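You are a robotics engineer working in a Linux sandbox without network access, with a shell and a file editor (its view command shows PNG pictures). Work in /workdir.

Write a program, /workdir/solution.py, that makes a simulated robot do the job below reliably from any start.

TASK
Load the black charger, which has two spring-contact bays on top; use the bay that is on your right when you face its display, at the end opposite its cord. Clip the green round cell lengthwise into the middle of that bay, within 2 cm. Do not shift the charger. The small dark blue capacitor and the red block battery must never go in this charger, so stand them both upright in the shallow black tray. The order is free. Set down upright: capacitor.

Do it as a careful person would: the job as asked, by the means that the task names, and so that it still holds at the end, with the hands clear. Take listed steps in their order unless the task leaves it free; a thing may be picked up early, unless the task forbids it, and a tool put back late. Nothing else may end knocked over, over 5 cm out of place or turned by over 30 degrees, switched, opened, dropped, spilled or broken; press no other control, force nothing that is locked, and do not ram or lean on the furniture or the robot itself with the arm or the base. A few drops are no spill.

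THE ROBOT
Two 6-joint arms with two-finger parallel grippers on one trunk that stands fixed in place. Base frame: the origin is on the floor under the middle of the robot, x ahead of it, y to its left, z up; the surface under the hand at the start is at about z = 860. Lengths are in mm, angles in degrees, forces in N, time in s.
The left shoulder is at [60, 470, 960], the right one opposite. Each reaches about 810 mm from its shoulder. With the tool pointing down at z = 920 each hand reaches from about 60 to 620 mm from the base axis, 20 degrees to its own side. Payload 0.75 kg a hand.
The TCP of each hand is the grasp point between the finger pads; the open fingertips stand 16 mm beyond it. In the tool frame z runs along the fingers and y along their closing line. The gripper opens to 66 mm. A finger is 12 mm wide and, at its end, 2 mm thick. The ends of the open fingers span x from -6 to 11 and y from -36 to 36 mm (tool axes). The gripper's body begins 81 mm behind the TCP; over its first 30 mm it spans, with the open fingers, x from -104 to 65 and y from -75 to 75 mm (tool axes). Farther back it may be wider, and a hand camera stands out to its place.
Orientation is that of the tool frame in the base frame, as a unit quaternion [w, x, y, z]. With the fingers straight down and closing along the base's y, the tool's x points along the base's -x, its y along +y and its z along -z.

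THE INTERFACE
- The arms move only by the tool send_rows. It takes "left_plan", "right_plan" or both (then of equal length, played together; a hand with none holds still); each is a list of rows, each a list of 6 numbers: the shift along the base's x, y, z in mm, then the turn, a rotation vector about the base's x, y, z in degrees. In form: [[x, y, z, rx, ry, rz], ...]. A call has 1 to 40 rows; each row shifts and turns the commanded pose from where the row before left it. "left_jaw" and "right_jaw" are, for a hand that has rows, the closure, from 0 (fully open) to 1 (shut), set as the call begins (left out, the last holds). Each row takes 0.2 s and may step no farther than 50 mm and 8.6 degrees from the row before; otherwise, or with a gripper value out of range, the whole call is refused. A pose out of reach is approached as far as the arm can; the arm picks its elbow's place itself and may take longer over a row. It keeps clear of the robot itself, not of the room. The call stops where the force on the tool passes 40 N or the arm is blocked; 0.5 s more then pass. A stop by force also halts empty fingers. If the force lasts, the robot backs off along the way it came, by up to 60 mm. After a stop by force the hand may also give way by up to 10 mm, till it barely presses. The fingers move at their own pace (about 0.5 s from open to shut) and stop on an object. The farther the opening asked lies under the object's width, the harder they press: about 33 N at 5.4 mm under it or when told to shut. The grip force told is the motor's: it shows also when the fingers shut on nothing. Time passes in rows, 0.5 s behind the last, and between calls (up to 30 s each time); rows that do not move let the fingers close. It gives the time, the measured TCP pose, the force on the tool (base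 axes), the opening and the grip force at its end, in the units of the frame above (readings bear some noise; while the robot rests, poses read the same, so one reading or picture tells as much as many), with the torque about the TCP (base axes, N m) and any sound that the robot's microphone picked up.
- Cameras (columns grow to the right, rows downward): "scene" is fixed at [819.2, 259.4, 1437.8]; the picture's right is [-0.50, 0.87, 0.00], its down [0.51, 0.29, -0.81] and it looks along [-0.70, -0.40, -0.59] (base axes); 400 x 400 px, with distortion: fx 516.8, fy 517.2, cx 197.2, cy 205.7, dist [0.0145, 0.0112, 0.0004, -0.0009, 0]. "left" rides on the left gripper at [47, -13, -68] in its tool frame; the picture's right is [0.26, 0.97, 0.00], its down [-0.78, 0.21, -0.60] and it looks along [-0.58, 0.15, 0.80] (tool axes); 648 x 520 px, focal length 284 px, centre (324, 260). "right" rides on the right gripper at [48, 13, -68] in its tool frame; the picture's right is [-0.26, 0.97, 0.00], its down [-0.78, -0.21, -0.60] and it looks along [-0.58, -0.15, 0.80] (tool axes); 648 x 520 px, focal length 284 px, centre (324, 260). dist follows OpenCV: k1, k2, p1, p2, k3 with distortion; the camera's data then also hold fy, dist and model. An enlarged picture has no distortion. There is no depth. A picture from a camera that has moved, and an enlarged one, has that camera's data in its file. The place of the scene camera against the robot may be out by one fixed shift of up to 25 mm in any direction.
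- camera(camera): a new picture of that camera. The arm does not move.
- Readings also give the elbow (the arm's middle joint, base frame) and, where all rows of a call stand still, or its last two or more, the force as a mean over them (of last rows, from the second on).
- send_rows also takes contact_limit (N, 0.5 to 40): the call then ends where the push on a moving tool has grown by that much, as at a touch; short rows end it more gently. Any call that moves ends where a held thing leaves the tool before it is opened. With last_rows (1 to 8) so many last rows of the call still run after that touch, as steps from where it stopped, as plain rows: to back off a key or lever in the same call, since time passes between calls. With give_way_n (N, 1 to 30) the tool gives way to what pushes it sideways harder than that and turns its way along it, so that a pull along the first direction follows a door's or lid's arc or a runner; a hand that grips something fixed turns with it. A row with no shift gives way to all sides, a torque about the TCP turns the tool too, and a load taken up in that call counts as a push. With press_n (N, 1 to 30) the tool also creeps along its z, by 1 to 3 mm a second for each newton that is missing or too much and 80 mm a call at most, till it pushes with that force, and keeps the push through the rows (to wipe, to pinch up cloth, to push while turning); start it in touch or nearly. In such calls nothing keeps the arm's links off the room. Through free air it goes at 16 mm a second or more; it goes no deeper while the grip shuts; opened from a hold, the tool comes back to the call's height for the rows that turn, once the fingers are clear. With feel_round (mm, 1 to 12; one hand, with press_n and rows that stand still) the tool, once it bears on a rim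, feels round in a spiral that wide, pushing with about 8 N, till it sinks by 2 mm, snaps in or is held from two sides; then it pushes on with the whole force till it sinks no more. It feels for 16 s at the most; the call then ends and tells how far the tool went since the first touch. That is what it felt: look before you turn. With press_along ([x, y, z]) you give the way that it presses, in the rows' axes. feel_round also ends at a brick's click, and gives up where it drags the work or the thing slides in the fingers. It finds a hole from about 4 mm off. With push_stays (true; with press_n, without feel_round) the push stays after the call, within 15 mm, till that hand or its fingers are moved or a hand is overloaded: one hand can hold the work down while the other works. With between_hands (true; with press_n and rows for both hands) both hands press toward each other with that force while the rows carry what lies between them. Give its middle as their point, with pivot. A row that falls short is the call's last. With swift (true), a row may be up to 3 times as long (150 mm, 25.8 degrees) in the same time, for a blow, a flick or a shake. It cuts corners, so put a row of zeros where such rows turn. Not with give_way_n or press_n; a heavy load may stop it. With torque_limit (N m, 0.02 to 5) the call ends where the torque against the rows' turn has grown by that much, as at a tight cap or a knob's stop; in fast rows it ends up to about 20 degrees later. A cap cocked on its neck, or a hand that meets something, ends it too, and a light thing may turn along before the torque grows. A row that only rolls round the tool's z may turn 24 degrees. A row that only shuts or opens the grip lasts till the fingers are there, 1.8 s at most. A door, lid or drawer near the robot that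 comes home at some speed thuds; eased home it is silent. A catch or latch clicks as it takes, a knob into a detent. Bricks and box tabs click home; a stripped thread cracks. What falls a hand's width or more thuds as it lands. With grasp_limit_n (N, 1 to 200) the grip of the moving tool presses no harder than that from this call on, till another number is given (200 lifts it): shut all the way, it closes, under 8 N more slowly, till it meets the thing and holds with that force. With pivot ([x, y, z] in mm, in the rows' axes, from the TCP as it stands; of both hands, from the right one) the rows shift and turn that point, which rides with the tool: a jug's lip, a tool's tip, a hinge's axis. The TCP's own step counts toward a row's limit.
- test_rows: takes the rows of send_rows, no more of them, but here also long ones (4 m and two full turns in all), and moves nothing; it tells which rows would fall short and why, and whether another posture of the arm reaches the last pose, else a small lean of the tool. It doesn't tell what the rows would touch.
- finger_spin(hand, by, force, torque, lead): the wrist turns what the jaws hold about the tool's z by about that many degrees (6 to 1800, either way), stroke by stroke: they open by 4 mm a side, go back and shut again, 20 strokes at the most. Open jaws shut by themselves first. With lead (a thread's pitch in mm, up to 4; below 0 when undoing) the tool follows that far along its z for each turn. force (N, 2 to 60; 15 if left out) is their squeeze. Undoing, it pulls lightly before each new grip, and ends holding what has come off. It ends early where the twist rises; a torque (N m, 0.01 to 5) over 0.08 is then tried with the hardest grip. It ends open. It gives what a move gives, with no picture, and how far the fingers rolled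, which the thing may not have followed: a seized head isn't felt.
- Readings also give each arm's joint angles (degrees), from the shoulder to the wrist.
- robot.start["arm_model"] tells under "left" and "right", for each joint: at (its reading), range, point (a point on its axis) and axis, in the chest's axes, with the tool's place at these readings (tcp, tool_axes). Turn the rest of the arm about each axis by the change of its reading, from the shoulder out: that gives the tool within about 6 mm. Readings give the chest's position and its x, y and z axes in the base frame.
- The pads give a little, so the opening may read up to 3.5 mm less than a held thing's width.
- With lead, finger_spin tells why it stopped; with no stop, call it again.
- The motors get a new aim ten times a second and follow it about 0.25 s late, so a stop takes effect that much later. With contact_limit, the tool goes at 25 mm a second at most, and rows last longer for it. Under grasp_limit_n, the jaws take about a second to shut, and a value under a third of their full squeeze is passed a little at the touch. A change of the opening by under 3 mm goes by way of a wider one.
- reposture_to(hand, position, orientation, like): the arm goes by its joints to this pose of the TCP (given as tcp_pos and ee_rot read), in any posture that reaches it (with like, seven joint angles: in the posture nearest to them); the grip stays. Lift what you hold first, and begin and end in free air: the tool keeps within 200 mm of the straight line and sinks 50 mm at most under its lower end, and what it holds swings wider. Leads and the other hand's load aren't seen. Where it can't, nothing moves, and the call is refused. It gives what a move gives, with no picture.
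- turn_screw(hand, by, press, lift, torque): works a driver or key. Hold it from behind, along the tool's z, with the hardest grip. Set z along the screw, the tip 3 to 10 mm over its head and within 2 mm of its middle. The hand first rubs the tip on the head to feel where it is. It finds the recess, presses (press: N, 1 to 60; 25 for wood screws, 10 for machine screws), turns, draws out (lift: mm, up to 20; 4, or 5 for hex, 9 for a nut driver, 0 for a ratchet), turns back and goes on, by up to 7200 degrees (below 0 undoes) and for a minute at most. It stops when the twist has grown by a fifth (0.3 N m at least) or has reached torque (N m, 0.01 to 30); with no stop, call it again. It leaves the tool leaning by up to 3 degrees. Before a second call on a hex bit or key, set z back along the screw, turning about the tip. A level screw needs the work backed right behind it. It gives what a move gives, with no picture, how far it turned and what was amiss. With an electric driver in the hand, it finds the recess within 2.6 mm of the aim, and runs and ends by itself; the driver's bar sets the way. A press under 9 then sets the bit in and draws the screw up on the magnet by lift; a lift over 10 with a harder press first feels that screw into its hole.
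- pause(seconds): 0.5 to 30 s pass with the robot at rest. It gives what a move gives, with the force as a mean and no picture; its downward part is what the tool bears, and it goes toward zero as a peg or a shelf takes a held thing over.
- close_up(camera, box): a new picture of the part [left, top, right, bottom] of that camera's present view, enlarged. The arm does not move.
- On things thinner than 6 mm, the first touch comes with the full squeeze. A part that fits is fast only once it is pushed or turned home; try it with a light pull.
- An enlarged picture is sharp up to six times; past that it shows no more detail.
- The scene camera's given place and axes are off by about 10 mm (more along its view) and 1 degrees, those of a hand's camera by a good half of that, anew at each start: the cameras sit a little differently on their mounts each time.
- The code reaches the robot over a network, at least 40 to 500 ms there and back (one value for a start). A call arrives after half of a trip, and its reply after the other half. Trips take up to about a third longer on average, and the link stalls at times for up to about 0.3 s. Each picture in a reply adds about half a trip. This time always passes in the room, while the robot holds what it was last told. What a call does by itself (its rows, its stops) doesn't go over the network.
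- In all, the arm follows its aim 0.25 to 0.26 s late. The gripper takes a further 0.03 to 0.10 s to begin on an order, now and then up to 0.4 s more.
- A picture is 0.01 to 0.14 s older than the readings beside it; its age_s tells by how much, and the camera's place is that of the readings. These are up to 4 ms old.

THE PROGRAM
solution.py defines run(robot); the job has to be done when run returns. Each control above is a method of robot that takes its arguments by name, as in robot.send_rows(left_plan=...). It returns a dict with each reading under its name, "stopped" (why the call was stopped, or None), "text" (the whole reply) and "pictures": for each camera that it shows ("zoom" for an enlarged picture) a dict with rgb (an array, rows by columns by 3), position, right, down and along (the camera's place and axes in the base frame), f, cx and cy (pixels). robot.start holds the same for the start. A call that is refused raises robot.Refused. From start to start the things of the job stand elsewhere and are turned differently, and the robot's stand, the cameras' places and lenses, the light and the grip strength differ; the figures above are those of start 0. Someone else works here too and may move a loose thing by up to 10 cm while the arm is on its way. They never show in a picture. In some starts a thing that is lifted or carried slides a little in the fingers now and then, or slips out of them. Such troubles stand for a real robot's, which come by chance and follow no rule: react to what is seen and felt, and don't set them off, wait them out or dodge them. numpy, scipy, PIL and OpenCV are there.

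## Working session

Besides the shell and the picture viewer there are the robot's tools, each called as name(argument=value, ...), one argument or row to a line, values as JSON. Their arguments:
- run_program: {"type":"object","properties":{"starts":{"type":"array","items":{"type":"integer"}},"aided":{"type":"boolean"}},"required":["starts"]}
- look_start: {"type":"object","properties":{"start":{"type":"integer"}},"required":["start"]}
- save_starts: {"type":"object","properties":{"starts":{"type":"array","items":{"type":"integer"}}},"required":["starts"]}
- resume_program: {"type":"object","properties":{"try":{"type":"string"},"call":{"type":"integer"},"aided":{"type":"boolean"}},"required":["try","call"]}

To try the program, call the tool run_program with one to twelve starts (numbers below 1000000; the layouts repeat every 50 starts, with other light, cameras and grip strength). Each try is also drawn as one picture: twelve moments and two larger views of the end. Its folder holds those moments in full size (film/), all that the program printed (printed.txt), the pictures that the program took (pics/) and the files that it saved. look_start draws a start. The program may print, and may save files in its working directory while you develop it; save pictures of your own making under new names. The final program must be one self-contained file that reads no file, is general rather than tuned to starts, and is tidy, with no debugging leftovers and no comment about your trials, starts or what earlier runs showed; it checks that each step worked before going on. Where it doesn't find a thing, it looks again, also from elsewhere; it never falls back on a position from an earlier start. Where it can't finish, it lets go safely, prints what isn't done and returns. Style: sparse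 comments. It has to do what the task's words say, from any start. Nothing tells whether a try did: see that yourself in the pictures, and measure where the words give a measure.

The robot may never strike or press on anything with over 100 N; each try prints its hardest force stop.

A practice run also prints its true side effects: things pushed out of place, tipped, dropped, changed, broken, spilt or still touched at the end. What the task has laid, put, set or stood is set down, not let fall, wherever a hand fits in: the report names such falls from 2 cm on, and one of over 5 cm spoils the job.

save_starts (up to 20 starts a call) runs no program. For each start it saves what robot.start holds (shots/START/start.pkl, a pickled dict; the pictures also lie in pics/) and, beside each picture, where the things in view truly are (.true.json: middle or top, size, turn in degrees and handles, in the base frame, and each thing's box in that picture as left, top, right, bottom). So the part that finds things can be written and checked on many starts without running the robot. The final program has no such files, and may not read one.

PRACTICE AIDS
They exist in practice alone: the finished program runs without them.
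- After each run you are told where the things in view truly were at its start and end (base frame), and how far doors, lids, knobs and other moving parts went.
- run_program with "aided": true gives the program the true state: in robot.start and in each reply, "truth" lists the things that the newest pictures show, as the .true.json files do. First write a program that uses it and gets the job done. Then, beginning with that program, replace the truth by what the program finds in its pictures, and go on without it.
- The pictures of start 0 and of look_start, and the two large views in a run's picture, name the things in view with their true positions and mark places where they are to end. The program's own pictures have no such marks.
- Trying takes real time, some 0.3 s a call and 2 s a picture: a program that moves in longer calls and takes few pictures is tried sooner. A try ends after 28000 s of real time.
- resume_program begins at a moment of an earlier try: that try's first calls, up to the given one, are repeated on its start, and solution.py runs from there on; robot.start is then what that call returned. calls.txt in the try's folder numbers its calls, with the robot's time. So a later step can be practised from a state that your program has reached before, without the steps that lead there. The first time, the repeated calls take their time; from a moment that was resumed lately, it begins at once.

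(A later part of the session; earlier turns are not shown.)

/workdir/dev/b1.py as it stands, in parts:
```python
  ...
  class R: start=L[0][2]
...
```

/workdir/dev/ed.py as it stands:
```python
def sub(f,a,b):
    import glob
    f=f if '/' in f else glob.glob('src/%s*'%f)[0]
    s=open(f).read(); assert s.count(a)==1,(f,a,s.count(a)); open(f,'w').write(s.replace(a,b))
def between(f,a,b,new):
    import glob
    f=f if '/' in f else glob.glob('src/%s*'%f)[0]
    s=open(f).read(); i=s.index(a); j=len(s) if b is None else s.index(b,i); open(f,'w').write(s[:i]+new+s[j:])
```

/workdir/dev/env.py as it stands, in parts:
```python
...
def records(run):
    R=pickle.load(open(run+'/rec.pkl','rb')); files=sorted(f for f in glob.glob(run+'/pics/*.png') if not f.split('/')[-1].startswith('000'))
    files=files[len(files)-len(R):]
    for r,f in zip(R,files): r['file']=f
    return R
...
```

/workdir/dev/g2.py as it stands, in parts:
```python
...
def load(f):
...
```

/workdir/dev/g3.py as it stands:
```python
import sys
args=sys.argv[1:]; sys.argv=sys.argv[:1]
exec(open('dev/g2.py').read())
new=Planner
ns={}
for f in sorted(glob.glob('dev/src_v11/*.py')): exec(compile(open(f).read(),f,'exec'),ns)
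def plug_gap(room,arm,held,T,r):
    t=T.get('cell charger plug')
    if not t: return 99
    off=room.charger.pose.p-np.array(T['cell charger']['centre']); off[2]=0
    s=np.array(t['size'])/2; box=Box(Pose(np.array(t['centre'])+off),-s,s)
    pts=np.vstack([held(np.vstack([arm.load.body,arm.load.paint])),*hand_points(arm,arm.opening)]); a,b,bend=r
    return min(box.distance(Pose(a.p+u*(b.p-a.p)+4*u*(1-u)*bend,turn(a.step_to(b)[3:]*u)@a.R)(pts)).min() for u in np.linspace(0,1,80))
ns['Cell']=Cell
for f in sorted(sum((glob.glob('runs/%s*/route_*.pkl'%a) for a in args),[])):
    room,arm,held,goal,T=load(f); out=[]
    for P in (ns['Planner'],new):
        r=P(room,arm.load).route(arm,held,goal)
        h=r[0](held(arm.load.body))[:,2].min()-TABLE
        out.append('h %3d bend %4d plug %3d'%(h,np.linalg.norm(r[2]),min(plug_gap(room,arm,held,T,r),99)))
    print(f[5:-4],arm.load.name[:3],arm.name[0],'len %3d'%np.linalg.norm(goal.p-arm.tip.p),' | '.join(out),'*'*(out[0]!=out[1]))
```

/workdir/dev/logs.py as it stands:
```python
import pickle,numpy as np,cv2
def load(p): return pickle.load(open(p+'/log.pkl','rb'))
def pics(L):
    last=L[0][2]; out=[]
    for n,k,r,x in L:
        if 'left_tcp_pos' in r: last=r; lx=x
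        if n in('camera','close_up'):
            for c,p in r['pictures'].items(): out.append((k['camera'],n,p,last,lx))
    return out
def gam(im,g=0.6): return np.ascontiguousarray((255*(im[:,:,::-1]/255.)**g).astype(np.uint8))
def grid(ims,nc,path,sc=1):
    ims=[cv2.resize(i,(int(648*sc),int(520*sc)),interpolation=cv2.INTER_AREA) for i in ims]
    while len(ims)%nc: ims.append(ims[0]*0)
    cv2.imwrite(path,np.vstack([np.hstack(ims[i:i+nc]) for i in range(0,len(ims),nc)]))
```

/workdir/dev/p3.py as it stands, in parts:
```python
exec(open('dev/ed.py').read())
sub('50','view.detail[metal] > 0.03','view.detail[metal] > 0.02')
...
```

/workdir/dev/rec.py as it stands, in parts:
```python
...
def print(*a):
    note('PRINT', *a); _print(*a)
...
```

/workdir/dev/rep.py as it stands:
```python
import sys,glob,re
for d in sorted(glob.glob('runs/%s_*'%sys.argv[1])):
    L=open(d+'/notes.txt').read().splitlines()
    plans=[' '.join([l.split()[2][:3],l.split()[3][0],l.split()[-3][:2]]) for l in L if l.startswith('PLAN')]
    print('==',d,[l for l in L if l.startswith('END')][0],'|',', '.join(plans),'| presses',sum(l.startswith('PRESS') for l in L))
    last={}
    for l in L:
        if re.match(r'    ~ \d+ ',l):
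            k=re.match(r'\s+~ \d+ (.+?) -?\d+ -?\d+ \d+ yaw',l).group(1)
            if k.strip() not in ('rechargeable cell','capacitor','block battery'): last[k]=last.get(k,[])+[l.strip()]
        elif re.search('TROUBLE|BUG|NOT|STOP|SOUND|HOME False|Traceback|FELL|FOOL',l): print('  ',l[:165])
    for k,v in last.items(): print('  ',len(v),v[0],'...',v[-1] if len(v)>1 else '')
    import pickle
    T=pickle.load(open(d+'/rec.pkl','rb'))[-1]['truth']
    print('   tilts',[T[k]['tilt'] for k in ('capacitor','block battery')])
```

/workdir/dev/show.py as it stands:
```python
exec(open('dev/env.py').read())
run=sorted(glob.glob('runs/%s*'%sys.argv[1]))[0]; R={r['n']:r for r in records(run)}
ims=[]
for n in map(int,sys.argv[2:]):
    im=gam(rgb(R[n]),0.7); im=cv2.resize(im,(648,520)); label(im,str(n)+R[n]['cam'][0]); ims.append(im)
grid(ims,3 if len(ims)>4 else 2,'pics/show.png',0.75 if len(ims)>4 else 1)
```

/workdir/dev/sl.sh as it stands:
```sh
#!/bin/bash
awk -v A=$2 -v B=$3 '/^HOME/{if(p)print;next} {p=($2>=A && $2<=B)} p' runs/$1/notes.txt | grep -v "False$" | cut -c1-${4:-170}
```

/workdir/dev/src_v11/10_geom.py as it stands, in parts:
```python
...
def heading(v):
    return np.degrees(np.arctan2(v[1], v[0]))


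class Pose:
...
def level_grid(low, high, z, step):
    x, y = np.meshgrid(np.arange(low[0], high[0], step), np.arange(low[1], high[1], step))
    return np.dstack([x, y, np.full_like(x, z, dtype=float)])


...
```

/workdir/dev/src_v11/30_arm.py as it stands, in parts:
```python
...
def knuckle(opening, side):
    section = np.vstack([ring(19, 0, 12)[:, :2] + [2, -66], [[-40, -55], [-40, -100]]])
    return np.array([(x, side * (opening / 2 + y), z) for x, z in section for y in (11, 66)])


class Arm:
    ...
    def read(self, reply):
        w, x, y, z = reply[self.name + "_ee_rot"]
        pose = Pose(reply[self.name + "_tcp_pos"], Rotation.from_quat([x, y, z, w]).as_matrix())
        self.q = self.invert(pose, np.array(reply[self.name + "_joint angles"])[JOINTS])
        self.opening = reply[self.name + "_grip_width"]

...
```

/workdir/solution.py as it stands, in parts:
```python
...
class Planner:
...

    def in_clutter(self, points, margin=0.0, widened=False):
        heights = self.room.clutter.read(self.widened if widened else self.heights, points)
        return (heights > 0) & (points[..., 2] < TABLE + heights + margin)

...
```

```bash
cd /workdir; python3 dev/rep.py 048; python3 dev/g3.py 048 | cut -c1-110
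```

```text
== runs/048_start71044 END 237 251.0 | bat l be, bat r tr, cap r tr, cel l ba | presses 1
   2 ~ 202 CHARGER 430 51 883 yaw 0.0 tilt 0 ... ~ 203 CHARGER 430 50 883 yaw 0.0 tilt 0
   tilts [0, 0]
== runs/048_start80010 END 244 296.0 | bat l tr, cap l be, cap r tr, cel l ba | presses 1
   tilts [0, 0]
== runs/048_start80012 END 274 344.2 | bat l be, bat r tr, cap l be, cap r tr, cel r ba | presses 2
   tilts [0, 0]
== runs/048_start81025 END 277 274.1 | bat l be, bat r tr, cap l be, cap r tr, cel l ba | presses 1
   2 ~ 226 CHARGER 430 51 883 yaw 0.0 tilt 0 ... ~ 250 CHARGER 430 51 883 yaw 1.0 tilt 0
   tilts [0, 0]
== runs/048_start81039 END 237 248.4 | bat l be, bat r tr, cap r tr, cel l ba | presses 1
   tilts [0, 0]
== runs/048_start81044 END 252 310.5 | bat l be, bat r tr, cap r tr, cel l ba | presses 1
   2 ~ 195 CHARGER 430 51 883 yaw 0.0 tilt 0 ... ~ 196 CHARGER 430 51 883 yaw 1.0 tilt 0
   tilts [0, 0]
048_start71044/route_069 bat l len 380 h  38 bend   40 plug   1 | h  70 bend    0 plug  27 *
048_start71044/route_094 bat r len 214 h  38 bend    0 plug  99 | h  38 bend    0 plug  99 
048_start71044/route_132 cap r len 331 h  38 bend    0 plug  99 | h  38 bend    0 plug  99 
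048_start71044/route_172 cel l len 100 h  70 bend    0 plug  99 | h  70 bend    0 plug  99 
048_start80010/route_070 bat l len 586 h  38 bend   40 plug  11 | h  70 bend   40 plug  30 *
048_start80010/route_103 cap l len 194 h  18 bend   80 plug  77 | h  38 bend   80 plug  87 *
048_start80010/route_132 cap r len 160 h  38 bend    0 plug  99 | h  38 bend    0 plug  99 
048_start80010/route_149 cap r len 158 h 153 bend    0 plug  99 | h 153 bend    0 plug  99 
048_start80010/route_182 cel l len 123 h  70 bend    0 plug  99 | h  70 bend    0 plug  99 
048_start80012/route_068 bat l len 334 h  70 bend    0 plug  27 | h  70 bend    0 plug  27 
048_start80012/route_092 bat r len 260 h  38 bend    0 plug  99 | h  38 bend    0 plug  99 
048_start80012/route_126 cap l len 182 h  18 bend   40 plug  82 | h  18 bend   40 plug  82 
048_start80012/route_155 cap r len 286 h  38 bend    0 plug  99 | h  38 bend    0 plug  99 
048_start80012/route_192 cel r len 236 h  58 bend    0 plug  99 | h  58 bend    0 plug  99 
048_start81025/route_079 bat l len 368 h  28 bend   80 plug  15 | h  70 bend    0 plug  27 *
048_start81025/route_106 bat r len 235 h  38 bend    0 plug  99 | h  38 bend    0 plug  99 
048_start81025/route_143 cap l len 161 h  18 bend    0 plug  99 | h  38 bend    0 plug  99 *
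048_start81025/route_172 cap r len 265 h  38 bend    0 plug  99 | h  38 bend    0 plug  99 
048_start81025/route_213 cel l len 159 h  70 bend    0 plug  99 | h  70 bend    0 plug  99 
048_start81039/route_073 bat l len 428 h  48 bend   40 plug  10 | h  48 bend   80 plug  19 *
048_start81039/route_103 bat r len 158 h  38 bend    0 plug  99 | h  38 bend   39 plug  99 *
048_start81039/route_140 cap r len 272 h  38 bend   40 plug  99 | h  38 bend   40 plug  99 
048_start81039/route_177 cel l len 234 h  70 bend    0 plug  99 | h  70 bend    0 plug  99 
048_start81044/route_071 bat l len 377 h  38 bend   40 plug   0 | h  70 bend    0 plug  27 *
048_start81044/route_101 bat r len 217 h  38 bend   40 plug  99 | h  38 bend   40 plug  99 
048_start81044/route_143 cap r len 335 h  38 bend    0 plug  99 | h  38 bend    0 plug  99 
048_start81044/route_183 cel l len  99 h  70 bend    0 plug  99 | h  70 bend    0 plug  99 
```

```bash
cd /workdir; cat > dev/g4.py <<'E'
import sys
args=sys.argv[1:]
exec(open('dev/env.py').read())
for run in sorted(sum((glob.glob('runs/%s_*'%a) for a in args),[])):
    try: R=pickle.load(open(run+'/rec.pkl','rb'))
    except Exception: continue
    T=R[-1]['truth']
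    if 'lab beaker' not in T: continue
    b=T['lab beaker']; c=np.array(b['centre']); s=np.array(b['size'])
    best=(999,)
    for r in R:
        if not r['tip']: continue
        tip=Pose(*r['tip'])
        for o in ({r['opening']} if tip.p[2]>905 else {r['opening'],r['opening']+20*(r['opening']<30)}):
          for dz in ((0,-15) if tip.p[2]<905 and r['opening']<30 else (0,)):
            kn=np.vstack([np.linspace(knuckle(o,sd)[0::2],knuckle(o,sd)[1::2],8).reshape(-1,3) for sd in (1,-1)])
            body=level_grid((-107,-75),(62,76),-98,1)[::10,::12].reshape(-1,3)
            for nm,P in (('kn',kn),('body',body)):
                P=tip(P)+[0,0,dz]
                d=np.hypot(np.maximum(np.linalg.norm(P[:,:2]-c[:2],axis=1)-s[0]/2,0),np.maximum(P[:,2]-c[2]-s[2]/2,0)).min()
                if d<best[0]: best=(round(d,1),nm,r['n'],np.int32(tip.p),int(heading(-tip.R[:,0])),round(o))
    if best[0]<30: print(run,s,best)
E
python3 dev/g4.py 03? 04? | tail -30
```

```text
runs/031_start3325 [75. 71. 95.] (np.float64(9.8), 'kn', 64, array([423, 357, 899], dtype=int32), 88, 45)
runs/034_start27039 [75. 71. 95.] (np.float64(27.7), 'kn', 73, array([444, 414, 898], dtype=int32), 62, 36)
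runs/047_start71044 [75. 71. 95.] (np.float64(27.4), 'body', 69, array([439, 351, 896], dtype=int32), 55, 46)
runs/047_start80025 [75. 71. 95.] (np.float64(8.2), 'kn', 69, array([425, 358, 896], dtype=int32), 88, 46)
runs/047_start80039 [75. 71. 95.] (np.float64(0.0), 'kn', 71, array([439, 412, 897], dtype=int32), -29, 26)
runs/048_start71044 [75. 71. 95.] (np.float64(26.3), 'body', 69, array([438, 353, 895], dtype=int32), 55, 46)
runs/048_start81025 [75. 71. 95.] (np.float64(10.2), 'kn', 79, array([423, 358, 897], dtype=int32), 88, 45)
runs/048_start81039 [75. 71. 95.] (np.float64(27.6), 'kn', 72, array([442, 415, 897], dtype=int32), 62, 37)
```

```bash
cd /workdir; bash dev/sl.sh 047_start80039 58 74 200; python3 dev/show.py 047_start80039 62 65 66 70 2>&1 | tail -1; python3 - <<'E'
exec(open('dev/env.py').read())
print([(r['n'],r['cam'],r['zoom']) for r in records('runs/047_start80039') if 55<r['n']<76])
E
```

```text
spot 59 left battery True [440.2 412.5 883.2] z [-0.  0.  1.] err [13.2 -4.5 -0.8]
spot 61 left battery True [439.8 412.5 884. ] z [-0.  0.  1.] err [12.8 -4.5 -0. ]
PLAN 61 battery left open 46 [439.8 412.5 884. ] y-29 p-1 r0 bench cost 6.2
spot 64 left battery True [440.2 413.5 884. ] z [-0.  0.  1.] err [13.2 -3.5  0. ]
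spot 67 left battery True [439.7 413.6 882.8] z [-0.  0.  1.] err [12.7 -3.4 -1.2]
settle 67 [ 0.3 -0.2 -1.8 -0.1 -0.1  0.3] F [2.4 1.2 6.1]
settle 68 [ 0.1  0.4  0.7 -0.1  0.1  0.1] F [2.1 0.6 6.7]
grip 69 25.6 31.4 [439.3 413.1 881.2] y-29 p-1 r0
hold 72 share 1.00 [ 0.  -0.1 -0.4] z [  1.    0.  -57.3] err [12.9 -3.4 -3.8] w 25.6
route 72 [440.  412.6 900. ] y-29 p-1 r0 > [335.9   0.  899.6] y89 p1 r0 [-77.6  19.6   0. ]
KeyError: 62
[(56, 'scene', True), (58, 'left', False), (59, 'left', True), (60, 'left', False), (61, 'left', True), (63, 'left', False), (64, 'left', True), (66, 'left', False), (67, 'left', True), (71, 'left', False), (72, 'left', True), (74, 'left', False), (75, 'left', True)]
```

```bash
cd /workdir; python3 dev/show.py 047_start80039 60 63 66 71
```

```text
(no output)
```

View /workdir/pics/show.png

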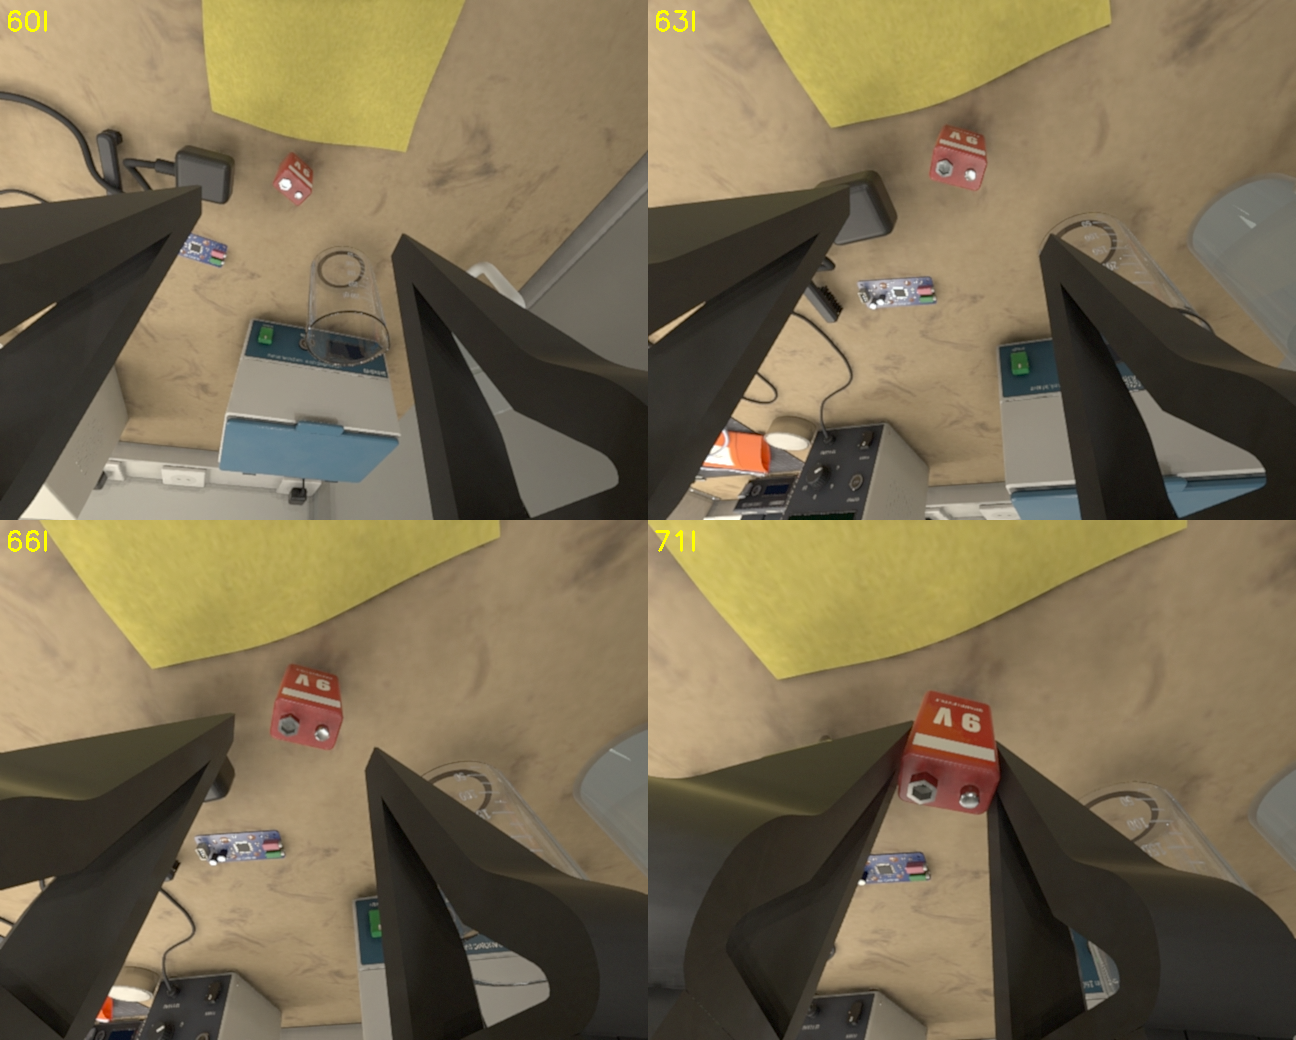

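```bash
cd /workdir; cat > /tmp/e.py <<'E'
exec(open('dev/ed.py').read())
sub('70','''margin=0.0, widened=False):
''','''margin=0.0, widened=False):
        """`widened` keeps a distance sideways too, from all clutter that is more than a sliver."""
''')
E
python3 /tmp/e.py; cat src/*.py > solution.py; cp solution.py dev/final_v4.py; python3 -c "import ast;ast.parse(open('solution.py').read())"; md5sum solution.py; awk 'length>120' solution.py | wc -l; grep -n -i -E "truth|open\(|pickle|start [0-9]|trial run" solution.py; ls runs | sed 's/.*start//' | sort -n | uniq | tail -22 | tr '\n' ' '
```

```text
7fe3ac9da977b6ba741b5e21f98b0352  solution.py
0
60937 61043 61146 70002 70103 70208 70312 70417 70521 70626 70729 70834 70939 71044 71148 80010 80012 80025 80039 81025 81039 81044 
```

run_program(
  starts=[90044,90105,90209,90313,90418,90522,90625,90730,90833,90938,91041,91147],
)

```text
start 90044: the program ran to its end; ended at 252 s after 235 calls; force stops 0; side effects: none; picture: runs/049_start90044/film.png
truly, at the start (base frame, mm): rechargeable cell middle [356.0, 25.0, 867.0], turned 0.0 degrees; right charger bay top [448.0, 50.0, 896.0], turned 0.0 degrees; capacitor middle [252.0, 89.0, 875.0], turned 172.0 degrees; antistatic tray top [380.0, -200.0, 863.0], turned 0.0 degrees; block battery middle [435.0, 353.0, 884.0], turned 146.0 degrees; antistatic tray middle [380.0, -200.0, 871.0], turned 0.0 degrees; cell charger middle [430.0, 50.0, 883.0], turned 0.0 degrees; cell charger cord middle [451.0, 202.0, 878.0]; cell charger plug middle [440.0, 300.0, 881.0], turned 0.0 degrees; cleaning cloth middle [318.0, 368.0, 861.0]; antistatic brush middle [490.0, 220.0, 868.0], turned 0.0 degrees; supply lead plug middle [538.0, 0.0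, 863.0], turned -90.0 degrees; blue audio board middle [535.0, 282.0, 865.0], turned -98.0 degrees; lab beaker middle [525.0, 440.0, 907.0], turned -90.0 degrees; supply lead middle [616.0, 99.0, 863.0]; four-port controller board middle [576.0, -324.0, 882.0], turned -90.0 degrees
truly, at the end (base frame, mm): rechargeable cell middle [447.0, 52.0, 903.0], turned 1.0 degrees; right charger bay top [447.0, 52.0, 896.0], turned 1.0 degrees; capacitor middle [411.0, -201.0, 879.0], turned 162.0 degrees; antistatic tray top [380.0, -200.0, 863.0], turned 0.0 degrees; block battery middle [348.0, -199.0, 888.0], turned 180.0 degrees; cleaning cloth middle [318.0, 368.0, 861.0]; cell charger plug middle [440.0, 300.0, 881.0], turned 0.0 degrees; antistatic tray middle [380.0, -200.0, 871.0], turned 0.0 degrees; cell charger cord middle [451.0, 203.0, 878.0]; lab beaker middle [525.0, 440.0, 907.0], turned -90.0 degrees; antistatic brush middle [490.0, 221.0, 868.0], turned -1.0 degrees; blue audio board middle [535.0, 282.0, 865.0], turned -98.0 degrees; four-port controller board middle [576.0, -324.0, 882.0], turned -90.0 degrees; card loader board middle [590.0, -463.0, 882.0], turned -88.0 degrees; disc hub middle [620.0, -453.0, 919.0], turned to -0.0 degrees (shut 0.0, open 360.0); cell charger middle [430.0, 51.0, 883.0], turned 1.0 degrees
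truly, parts that move: fan push switch slides from 0 (shut) to 3 (open) mm: -0 at the start, -0 to -0 on the way, -0 at the end; ultrasonic bath power switch turns from -12 (shut) to 12 (open) degrees: -12 at the start, -12 to -12 on the way, -12 at the end; bath start button slides from 0 (shut) to 2 (open) mm: -0 at the start, -0 to -0 on the way, -0 at the end; left contact spring slides from 0 (shut) to 3 (open) mm: -0 at the start, -0 to -0 on the way, -0 at the end; right contact spring slides from 0 (shut) to 3 (open) mm: -0 at the start, -0 to 1.1 on the way, 1.1 at the end; disc hub turns from 0 (shut) to 360 (open) degrees: -0 at the start, -0 to -0 on the way, -0 at the end; bath lid turns from 0 (shut) to 105 (open) degrees: -0 at the start, -0 to -0 on the way, -0 at the end; reset lever turns from 0 (shut) to 22 (open) degrees: -0 at the start, -0 to -0 on the way, -0 at the end
Done: the battery in the tray
Done: the capacitor in the tray
Done: the cell in the charger

start 90105: the program ran to its end; ended at 268 s after 273 calls; force stops 0; side effects: none; picture: runs/049_start90105/film.png
truly, at the start (base frame, mm): rechargeable cell middle [318.0, -140.0, 867.0], turned 0.0 degrees; right charger bay top [448.0, 0.0, 896.0], turned 0.0 degrees; capacitor middle [440.0, 116.0, 875.0], turned -25.0 degrees; antistatic tray top [380.0, -250.0, 863.0], turned 0.0 degrees; block battery middle [295.0, 198.0, 884.0], turned 110.0 degrees; antistatic tray middle [380.0, -250.0, 871.0], turned 0.0 degrees; left contact spring middle [413.0, -25.0, 903.0], slid to -0.0 (shut 0.0, open 3.0); cell charger middle [430.0, 0.0, 883.0], turned 0.0 degrees; cell charger cord middle [459.0, 154.0, 876.0]; cell charger plug middle [440.0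, 250.0, 881.0], turned 0.0 degrees; antistatic brush middle [490.0, 170.0, 868.0], turned 0.0 degrees; supply lead plug middle [538.0, -50.0, 863.0], turned -90.0 degrees; cleaning cloth middle [318.0, 318.0, 861.0]; four-port controller board middle [576.0, -374.0, 882.0], turned -90.0 degrees; blue audio board middle [535.0, 232.0, 865.0], turned -98.0 degrees; fan push switch middle [630.0, -341.0, 903.0], slid to -0.0 (shut 0.0, open 3.0)
truly, at the end (base frame, mm): rechargeable cell middle [448.0, 0.0, 903.0], turned 0.0 degrees; right charger bay top [448.0, 0.0, 896.0], turned 0.0 degrees; capacitor middle [412.0, -251.0, 879.0], turned -30.0 degrees; antistatic tray top [380.0, -250.0, 863.0], turned 0.0 degrees; block battery middle [351.0, -251.0, 888.0], turned 91.0 degrees; cleaning cloth middle [318.0, 318.0, 861.0]; antistatic tray middle [380.0, -250.0, 871.0], turned 0.0 degrees; cell charger plug middle [440.0, 250.0, 881.0], turned 0.0 degrees; lab beaker middle [525.0, 390.0, 907.0], turned -90.0 degrees; jug of flux cleaner middle [505.0, 500.0, 923.0], turned 0.0 degrees; four-port controller board middle [576.0, -374.0, 882.0], turned -90.0 degrees; cell charger cord middle [459.0, 154.0, 876.0]; antistatic brush middle [490.0, 170.0, 868.0], turned 0.0 degrees; blue audio board middle [535.0, 232.0, 865.0], turned -98.0 degrees; card loader board middle [590.0, -513.0, 882.0], turned -88.0 degrees; fan push switch middle [630.0, -341.0, 903.0], slid to -0.0 (shut 0.0, open 3.0)
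truly, parts that move: left contact spring slides from 0 (shut) to 3 (open) mm: -0 at the start, -0 to -0 on the way, -0 at the end; fan push switch slides from 0 (shut) to 3 (open) mm: -0 at the start, -0 to -0 on the way, -0 at the end; bath start button slides from 0 (shut) to 2 (open) mm: -0 at the start, -0 to -0 on the way, -0 at the end; ultrasonic bath power switch turns from -12 (shut) to 12 (open) degrees: -12 at the start, -12 to -12 on the way, -12 at the end; right contact spring slides from 0 (shut) to 3 (open) mm: -0 at the start, -0 to 1.2 on the way, 1.2 at the end; reset lever turns from 0 (shut) to 22 (open) degrees: -0 at the start, -0 to -0 on the way, -0 at the end; disc hub turns from 0 (shut) to 360 (open) degrees: -0 at the start, -0 to -0 on the way, -0 at the end; fan rotor turns from 0 (shut) to 360 (open) degrees: 0 at the start, 0 to 0 on the way, 0 at the end
Done: the battery in the tray
Done: the capacitor in the tray
Done: the cell in the charger

start 90209: the program ran to its end; ended at 319 s after 276 calls; force stops 0; side effects: none; picture: runs/049_start90209/film.png
truly, at the start (base frame, mm): rechargeable cell middle [392.0, -119.0, 867.0], turned 0.0 degrees; right charger bay top [498.0, 0.0, 896.0], turned 0.0 degrees; capacitor middle [459.0, 125.0, 875.0], turned -2.0 degrees; antistatic tray top [430.0, -250.0, 863.0], turned 0.0 degrees; block battery middle [422.0, 214.0, 884.0], turned -89.0 degrees; cell charger cord middle [501.0, 152.0, 878.0]; cell charger plug middle [490.0, 250.0, 881.0], turned 0.0 degrees; cell charger middle [480.0, 0.0, 883.0], turned 0.0 degrees; cleaning cloth middle [368.0, 318.0, 861.0]; antistatic brush middle [540.0, 170.0, 868.0], turned 0.0 degrees; antistatic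 tray middle [430.0, -250.0, 871.0], turned 0.0 degrees; blue audio board middle [585.0, 232.0, 865.0], turned -98.0 degrees; supply lead plug middle [588.0, -50.0, 863.0], turned -90.0 degrees; lab beaker middle [575.0, 390.0, 907.0], turned -90.0 degrees; supply lead middle [666.0, 49.0, 863.0]; ultrasonic bath power switch middle [667.0, 324.0, 891.0], turned to -12.0 degrees (shut -12.0, open 12.0)
truly, at the end (base frame, mm): rechargeable cell middle [499.0, 4.0, 903.0], turned 2.0 degrees; right charger bay top [498.0, 3.0, 896.0], turned 2.0 degrees; capacitor middle [462.0, -250.0, 879.0], turned 1.0 degrees; antistatic tray top [430.0, -250.0, 863.0], turned 0.0 degrees; block battery middle [398.0, -250.0, 888.0], turned -89.0 degrees; cleaning cloth middle [368.0, 318.0, 861.0]; antistatic tray middle [430.0, -250.0, 871.0], turned 0.0 degrees; cell charger plug middle [490.0, 251.0, 881.0], turned 0.0 degrees; cell charger cord middle [500.0, 154.0, 878.0]; antistatic brush middle [540.0, 171.0, 868.0], turned -1.0 degrees; four-port controller board middle [626.0, -374.0, 882.0], turned -90.0 degrees; blue audio board middle [585.0, 232.0, 865.0], turned -98.0 degrees; left contact spring middle [464.0, -23.0, 903.0], slid to -0.0 (shut 0.0, open 3.0); card loader board middle [640.0, -513.0, 882.0], turned -88.0 degrees
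truly, parts that move: ultrasonic bath power switch turns from -12 (shut) to 12 (open) degrees: -12 at the start, -12 to -12 on the way, -12 at the end; bath start button slides from 0 (shut) to 2 (open) mm: -0 at the start, -0 to -0 on the way, -0 at the end; fan push switch slides from 0 (shut) to 3 (open) mm: -0 at the start, -0 to -0 on the way, -0 at the end; voltage dial turns from 0 (shut) to 240 (open) degrees: 0 at the start, 0 to 0 on the way, 0 at the end; left contact spring slides from 0 (shut) to 3 (open) mm: -0 at the start, -0 to -0 on the way, -0 at the end; right contact spring slides from 0 (shut) to 3 (open) mm: -0 at the start, -0 to 1.2 on the way, 1.1 at the end; disc hub turns from 0 (shut) to 360 (open) degrees: -0 at the start, -0 to -0 on the way, -0 at the end; fan rotor turns from 0 (shut) to 360 (open) degrees: 0 at the start, 0 to 0 on the way, 0 at the end
Done: the battery in the tray
Done: the capacitor in the tray
Done: the cell in the charger

start 90313: the program ran to its end; ended at 227 s after 234 calls; force stops 0; side effects: none; picture: runs/049_start90313/film.png
truly, at the start (base frame, mm): rechargeable cell middle [353.0, 22.0, 867.0], turned 0.0 degrees; right charger bay top [448.0, 50.0, 896.0], turned 0.0 degrees; capacitor middle [339.0, 91.0, 875.0], turned -123.0 degrees; antistatic tray top [380.0, -200.0, 863.0], turned 0.0 degrees; block battery middle [271.0, 260.0, 884.0], turned 76.0 degrees; cell charger cord middle [451.0, 202.0, 878.0]; left contact spring middle [413.0, 25.0, 903.0], slid to -0.0 (shut 0.0, open 3.0); cell charger middle [430.0, 50.0, 883.0], turned 0.0 degrees; antistatic tray middle [380.0, -200.0, 871.0], turned 0.0 degrees; cell charger plug middle [440.0, 300.0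, 881.0], turned 0.0 degrees; antistatic brush middle [490.0, 220.0, 868.0], turned 0.0 degrees; cleaning cloth middle [318.0, 368.0, 861.0]; blue audio board middle [535.0, 282.0, 865.0], turned -98.0 degrees; supply lead plug middle [538.0, 0.0, 863.0], turned -90.0 degrees; supply lead middle [616.0, 99.0, 863.0]; four-port controller board middle [576.0, -324.0, 882.0], turned -90.0 degrees
truly, at the end (base frame, mm): rechargeable cell middle [448.0, 51.0, 903.0], turned 0.0 degrees; right charger bay top [447.0, 50.0, 896.0], turned 0.0 degrees; capacitor middle [413.0, -200.0, 879.0], turned -51.0 degrees; antistatic tray top [380.0, -200.0, 863.0], turned 0.0 degrees; block battery middle [349.0, -199.0, 888.0], turned 90.0 degrees; cleaning cloth middle [318.0, 368.0, 861.0]; cell charger plug middle [440.0, 300.0, 881.0], turned 0.0 degrees; antistatic tray middle [380.0, -200.0, 871.0], turned 0.0 degrees; cell charger cord middle [451.0, 202.0, 878.0]; antistatic brush middle [490.0, 220.0, 868.0], turned 0.0 degrees; four-port controller board middle [576.0, -324.0, 882.0], turned -90.0 degrees; card loader board middle [590.0, -463.0, 882.0], turned -88.0 degrees; ultrasonic bath power switch middle [617.0, 374.0, 891.0], turned to -12.0 degrees (shut -12.0, open 12.0); disc hub middle [620.0, -453.0, 919.0], turned to -0.0 degrees (shut 0.0, open 360.0); fan push switch middle [630.0, -291.0, 903.0], slid to -0.0 (shut 0.0, open 3.0); cell charger middle [430.0, 50.0, 883.0], turned 0.0 degrees
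truly, parts that move: left contact spring slides from 0 (shut) to 3 (open) mm: -0 at the start, -0 to -0 on the way, -0 at the end; ultrasonic bath power switch turns from -12 (shut) to 12 (open) degrees: -12 at the start, -12 to -12 on the way, -12 at the end; bath start button slides from 0 (shut) to 2 (open) mm: -0 at the start, -0 to -0 on the way, -0 at the end; fan push switch slides from 0 (shut) to 3 (open) mm: -0 at the start, -0 to -0 on the way, -0 at the end; right contact spring slides from 0 (shut) to 3 (open) mm: -0 at the start, -0 to 1.6 on the way, 1.1 at the end; disc hub turns from 0 (shut) to 360 (open) degrees: -0 at the start, -0 to -0 on the way, -0 at the end; reset lever turns from 0 (shut) to 22 (open) degrees: -0 at the start, -0 to -0 on the way, -0 at the end; voltage dial turns from 0 (shut) to 240 (open) degrees: 0 at the start, 0 to 0 on the way, 0 at the end
Done: the battery in the tray
Done: the capacitor in the tray
Done: the cell in the charger

start 90418: the program ran to its end; ended at 284 s after 240 calls; force stops 0; side effects: none; picture: runs/049_start90418/film.png
truly, at the start (base frame, mm): rechargeable cell middle [395.0, -59.0, 867.0], turned 0.0 degrees; right charger bay top [448.0, 50.0, 896.0], turned 0.0 degrees; capacitor middle [261.0, 110.0, 875.0], turned 105.0 degrees; antistatic tray top [380.0, -200.0, 863.0], turned 0.0 degrees; block battery middle [342.0, 217.0, 884.0], turned 116.0 degrees; cell charger cord middle [451.0, 202.0, 878.0]; cell charger middle [430.0, 50.0, 883.0], turned 0.0 degrees; antistatic tray middle [380.0, -200.0, 871.0], turned 0.0 degrees; cell charger plug middle [440.0, 300.0, 881.0], turned 0.0 degrees; antistatic brush middle [490.0, 220.0, 868.0], turned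 0.0 degrees; cleaning cloth middle [318.0, 368.0, 861.0]; blue audio board middle [535.0, 282.0, 865.0], turned -98.0 degrees; supply lead plug middle [538.0, 0.0, 863.0], turned -90.0 degrees; supply lead middle [616.0, 99.0, 863.0]; lab beaker middle [525.0, 440.0, 907.0], turned -90.0 degrees; ultrasonic bath power switch middle [617.0, 374.0, 891.0], turned to -12.0 degrees (shut -12.0, open 12.0)
truly, at the end (base frame, mm): rechargeable cell middle [448.0, 51.0, 903.0], turned 0.0 degrees; right charger bay top [448.0, 50.0, 896.0], turned 0.0 degrees; capacitor middle [411.0, -198.0, 879.0], turned 84.0 degrees; antistatic tray top [380.0, -200.0, 863.0], turned 0.0 degrees; block battery middle [350.0, -200.0, 888.0], turned 89.0 degrees; cleaning cloth middle [318.0, 368.0, 861.0]; cell charger plug middle [440.0, 300.0, 881.0], turned 0.0 degrees; antistatic tray middle [380.0, -200.0, 871.0], turned 0.0 degrees; cell charger cord middle [451.0, 202.0, 878.0]; antistatic brush middle [490.0, 220.0, 868.0], turned 0.0 degrees; four-port controller board middle [576.0, -324.0, 882.0], turned -90.0 degrees; card loader board middle [590.0, -463.0, 882.0], turned -88.0 degrees; ultrasonic bath power switch middle [617.0, 374.0, 891.0], turned to -12.0 degrees (shut -12.0, open 12.0); disc hub middle [620.0, -453.0, 919.0], turned to -0.0 degrees (shut 0.0, open 360.0); bath start button middle [620.0, 422.0, 892.0], slid to -0.0 (shut 0.0, open 2.0); cell charger middle [430.0, 50.0, 883.0], turned 0.0 degrees
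truly, parts that move: ultrasonic bath power switch turns from -12 (shut) to 12 (open) degrees: -12 at the start, -12 to -12 on the way, -12 at the end; left contact spring slides from 0 (shut) to 3 (open) mm: -0 at the start, -0 to -0 on the way, -0 at the end; right contact spring slides from 0 (shut) to 3 (open) mm: -0 at the start, -0 to 1.2 on the way, 1.1 at the end; disc hub turns from 0 (shut) to 360 (open) degrees: -0 at the start, -0 to -0 on the way, -0 at the end; fan push switch slides from 0 (shut) to 3 (open) mm: -0 at the start, -0 to -0 on the way, -0 at the end; reset lever turns from 0 (shut) to 22 (open) degrees: -0 at the start, -0 to -0 on the way, -0 at the end; voltage dial turns from 0 (shut) to 240 (open) degrees: 0 at the start, 0 to 0 on the way, 0 at the end; bath start button slides from 0 (shut) to 2 (open) mm: -0 at the start, -0 to -0 on the way, -0 at the end
Done: the battery in the tray
Done: the capacitor in the tray
Done: the cell in the charger

start 90522: the program ran to its end; ended at 378 s after 267 calls; force stops 0; side effects: none; picture: runs/049_start90522/film.png
truly, at the start (base frame, mm): rechargeable cell middle [363.0, -39.0, 867.0], turned 0.0 degrees; right charger bay top [448.0, 0.0, 896.0], turned 0.0 degrees; capacitor middle [419.0, 94.0, 875.0], turned 10.0 degrees; antistatic tray top [380.0, -250.0, 863.0], turned 0.0 degrees; block battery middle [390.0, 184.0, 884.0], turned -94.0 degrees; left contact spring middle [413.0, -25.0, 903.0], slid to -0.0 (shut 0.0, open 3.0); antistatic tray middle [380.0, -250.0, 871.0], turned 0.0 degrees; right contact spring middle [448.0, -25.0, 903.0], slid to -0.0 (shut 0.0, open 3.0); cell charger middle [430.0, 0.0, 883.0], turned 0.0 degrees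; cell charger cord middle [451.0, 152.0, 878.0]; cell charger plug middle [440.0, 250.0, 881.0], turned 0.0 degrees; antistatic brush middle [490.0, 170.0, 868.0], turned 0.0 degrees; supply lead plug middle [538.0, -50.0, 863.0], turned -90.0 degrees; cleaning cloth middle [318.0, 318.0, 861.0]; blue audio board middle [535.0, 232.0, 865.0], turned -98.0 degrees; four-port controller board middle [576.0, -374.0, 882.0], turned -90.0 degrees
truly, at the end (base frame, mm): rechargeable cell middle [447.0, 1.0, 903.0], turned 0.0 degrees; right charger bay top [448.0, 0.0, 896.0], turned 0.0 degrees; capacitor middle [428.0, -250.0, 879.0], turned 9.0 degrees; antistatic tray top [380.0, -250.0, 863.0], turned 0.0 degrees; block battery middle [351.0, -249.0, 888.0], turned -89.0 degrees; cleaning cloth middle [318.0, 318.0, 861.0]; antistatic tray middle [380.0, -250.0, 871.0], turned 0.0 degrees; cell charger plug middle [440.0, 250.0, 881.0], turned 0.0 degrees; lab beaker middle [525.0, 390.0, 907.0], turned -90.0 degrees; cell charger cord middle [451.0, 152.0, 878.0]; four-port controller board middle [576.0, -374.0, 882.0], turned -90.0 degrees; antistatic brush middle [490.0, 170.0, 868.0], turned 0.0 degrees; blue audio board middle [535.0, 232.0, 865.0], turned -98.0 degrees; card loader board middle [590.0, -513.0, 882.0], turned -88.0 degrees; fan push switch middle [630.0, -341.0, 903.0], slid to -0.0 (shut 0.0, open 3.0); disc hub middle [620.0, -503.0, 919.0], turned to -0.0 degrees (shut 0.0, open 360.0)
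truly, parts that move: left contact spring slides from 0 (shut) to 3 (open) mm: -0 at the start, -0 to -0 on the way, -0 at the end; right contact spring slides from 0 (shut) to 3 (open) mm: -0 at the start, -0 to 1.2 on the way, 1.1 at the end; ultrasonic bath power switch turns from -12 (shut) to 12 (open) degrees: -12 at the start, -12 to -12 on the way, -12 at the end; fan push switch slides from 0 (shut) to 3 (open) mm: -0 at the start, -0 to -0 on the way, -0 at the end; disc hub turns from 0 (shut) to 360 (open) degrees: -0 at the start, -0 to -0 on the way, -0 at the end; reset lever turns from 0 (shut) to 22 (open) degrees: -0 at the start, -0 to -0 on the way, -0 at the end; bath start button slides from 0 (shut) to 2 (open) mm: -0 at the start, -0 to -0 on the way, -0 at the end; fan rotor turns from 0 (shut) to 360 (open) degrees: 0 at the start, 0 to 0 on the way, 0 at the end
Done: the battery in the tray
Done: the capacitor in the tray
Done: the cell in the charger

start 90625: the program ran to its end; ended at 337 s after 283 calls; force stops 0; side effects: none; picture: runs/049_start90625/film.png
truly, at the start (base frame, mm): rechargeable cell middle [323.0, -46.0, 867.0], turned 0.0 degrees; right charger bay top [448.0, 50.0, 896.0], turned 0.0 degrees; capacitor middle [211.0, 162.0, 875.0], turned 72.0 degrees; antistatic tray top [380.0, -200.0, 863.0], turned 0.0 degrees; block battery middle [427.0, 353.0, 884.0], turned -2.0 degrees; cell charger middle [430.0, 50.0, 883.0], turned 0.0 degrees; cell charger cord middle [451.0, 202.0, 878.0]; antistatic tray middle [380.0, -200.0, 871.0], turned 0.0 degrees; cell charger plug middle [440.0, 300.0, 881.0], turned 0.0 degrees; antistatic brush middle [490.0, 220.0, 868.0], turned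 0.0 degrees; cleaning cloth middle [318.0, 368.0, 861.0]; supply lead plug middle [538.0, 0.0, 863.0], turned -90.0 degrees; blue audio board middle [535.0, 282.0, 865.0], turned -98.0 degrees; supply lead middle [616.0, 99.0, 863.0]; lab beaker middle [525.0, 440.0, 907.0], turned -90.0 degrees; ultrasonic bath power switch middle [617.0, 374.0, 891.0], turned to -12.0 degrees (shut -12.0, open 12.0)
truly, at the end (base frame, mm): rechargeable cell middle [446.0, 52.0, 903.0], turned 1.0 degrees; right charger bay top [446.0, 51.0, 896.0], turned 1.0 degrees; capacitor middle [426.0, -199.0, 879.0], turned 49.0 degrees; antistatic tray top [380.0, -200.0, 863.0], turned 0.0 degrees; block battery middle [348.0, -198.0, 888.0], turned 14.0 degrees; cleaning cloth middle [318.0, 368.0, 861.0]; cell charger plug middle [440.0, 300.0, 881.0], turned 0.0 degrees; antistatic tray middle [380.0, -200.0, 871.0], turned 0.0 degrees; cell charger cord middle [450.0, 203.0, 878.0]; lab beaker middle [525.0, 440.0, 907.0], turned -90.0 degrees; antistatic brush middle [490.0, 220.0, 868.0], turned 0.0 degrees; blue audio board middle [535.0, 282.0, 865.0], turned -98.0 degrees; four-port controller board middle [576.0, -324.0, 882.0], turned -90.0 degrees; card loader board middle [590.0, -463.0, 882.0], turned -88.0 degrees; ultrasonic bath power switch middle [617.0, 374.0, 891.0], turned to -12.0 degrees (shut -12.0, open 12.0); disc hub middle [620.0, -453.0, 919.0], turned to -0.0 degrees (shut 0.0, open 360.0)
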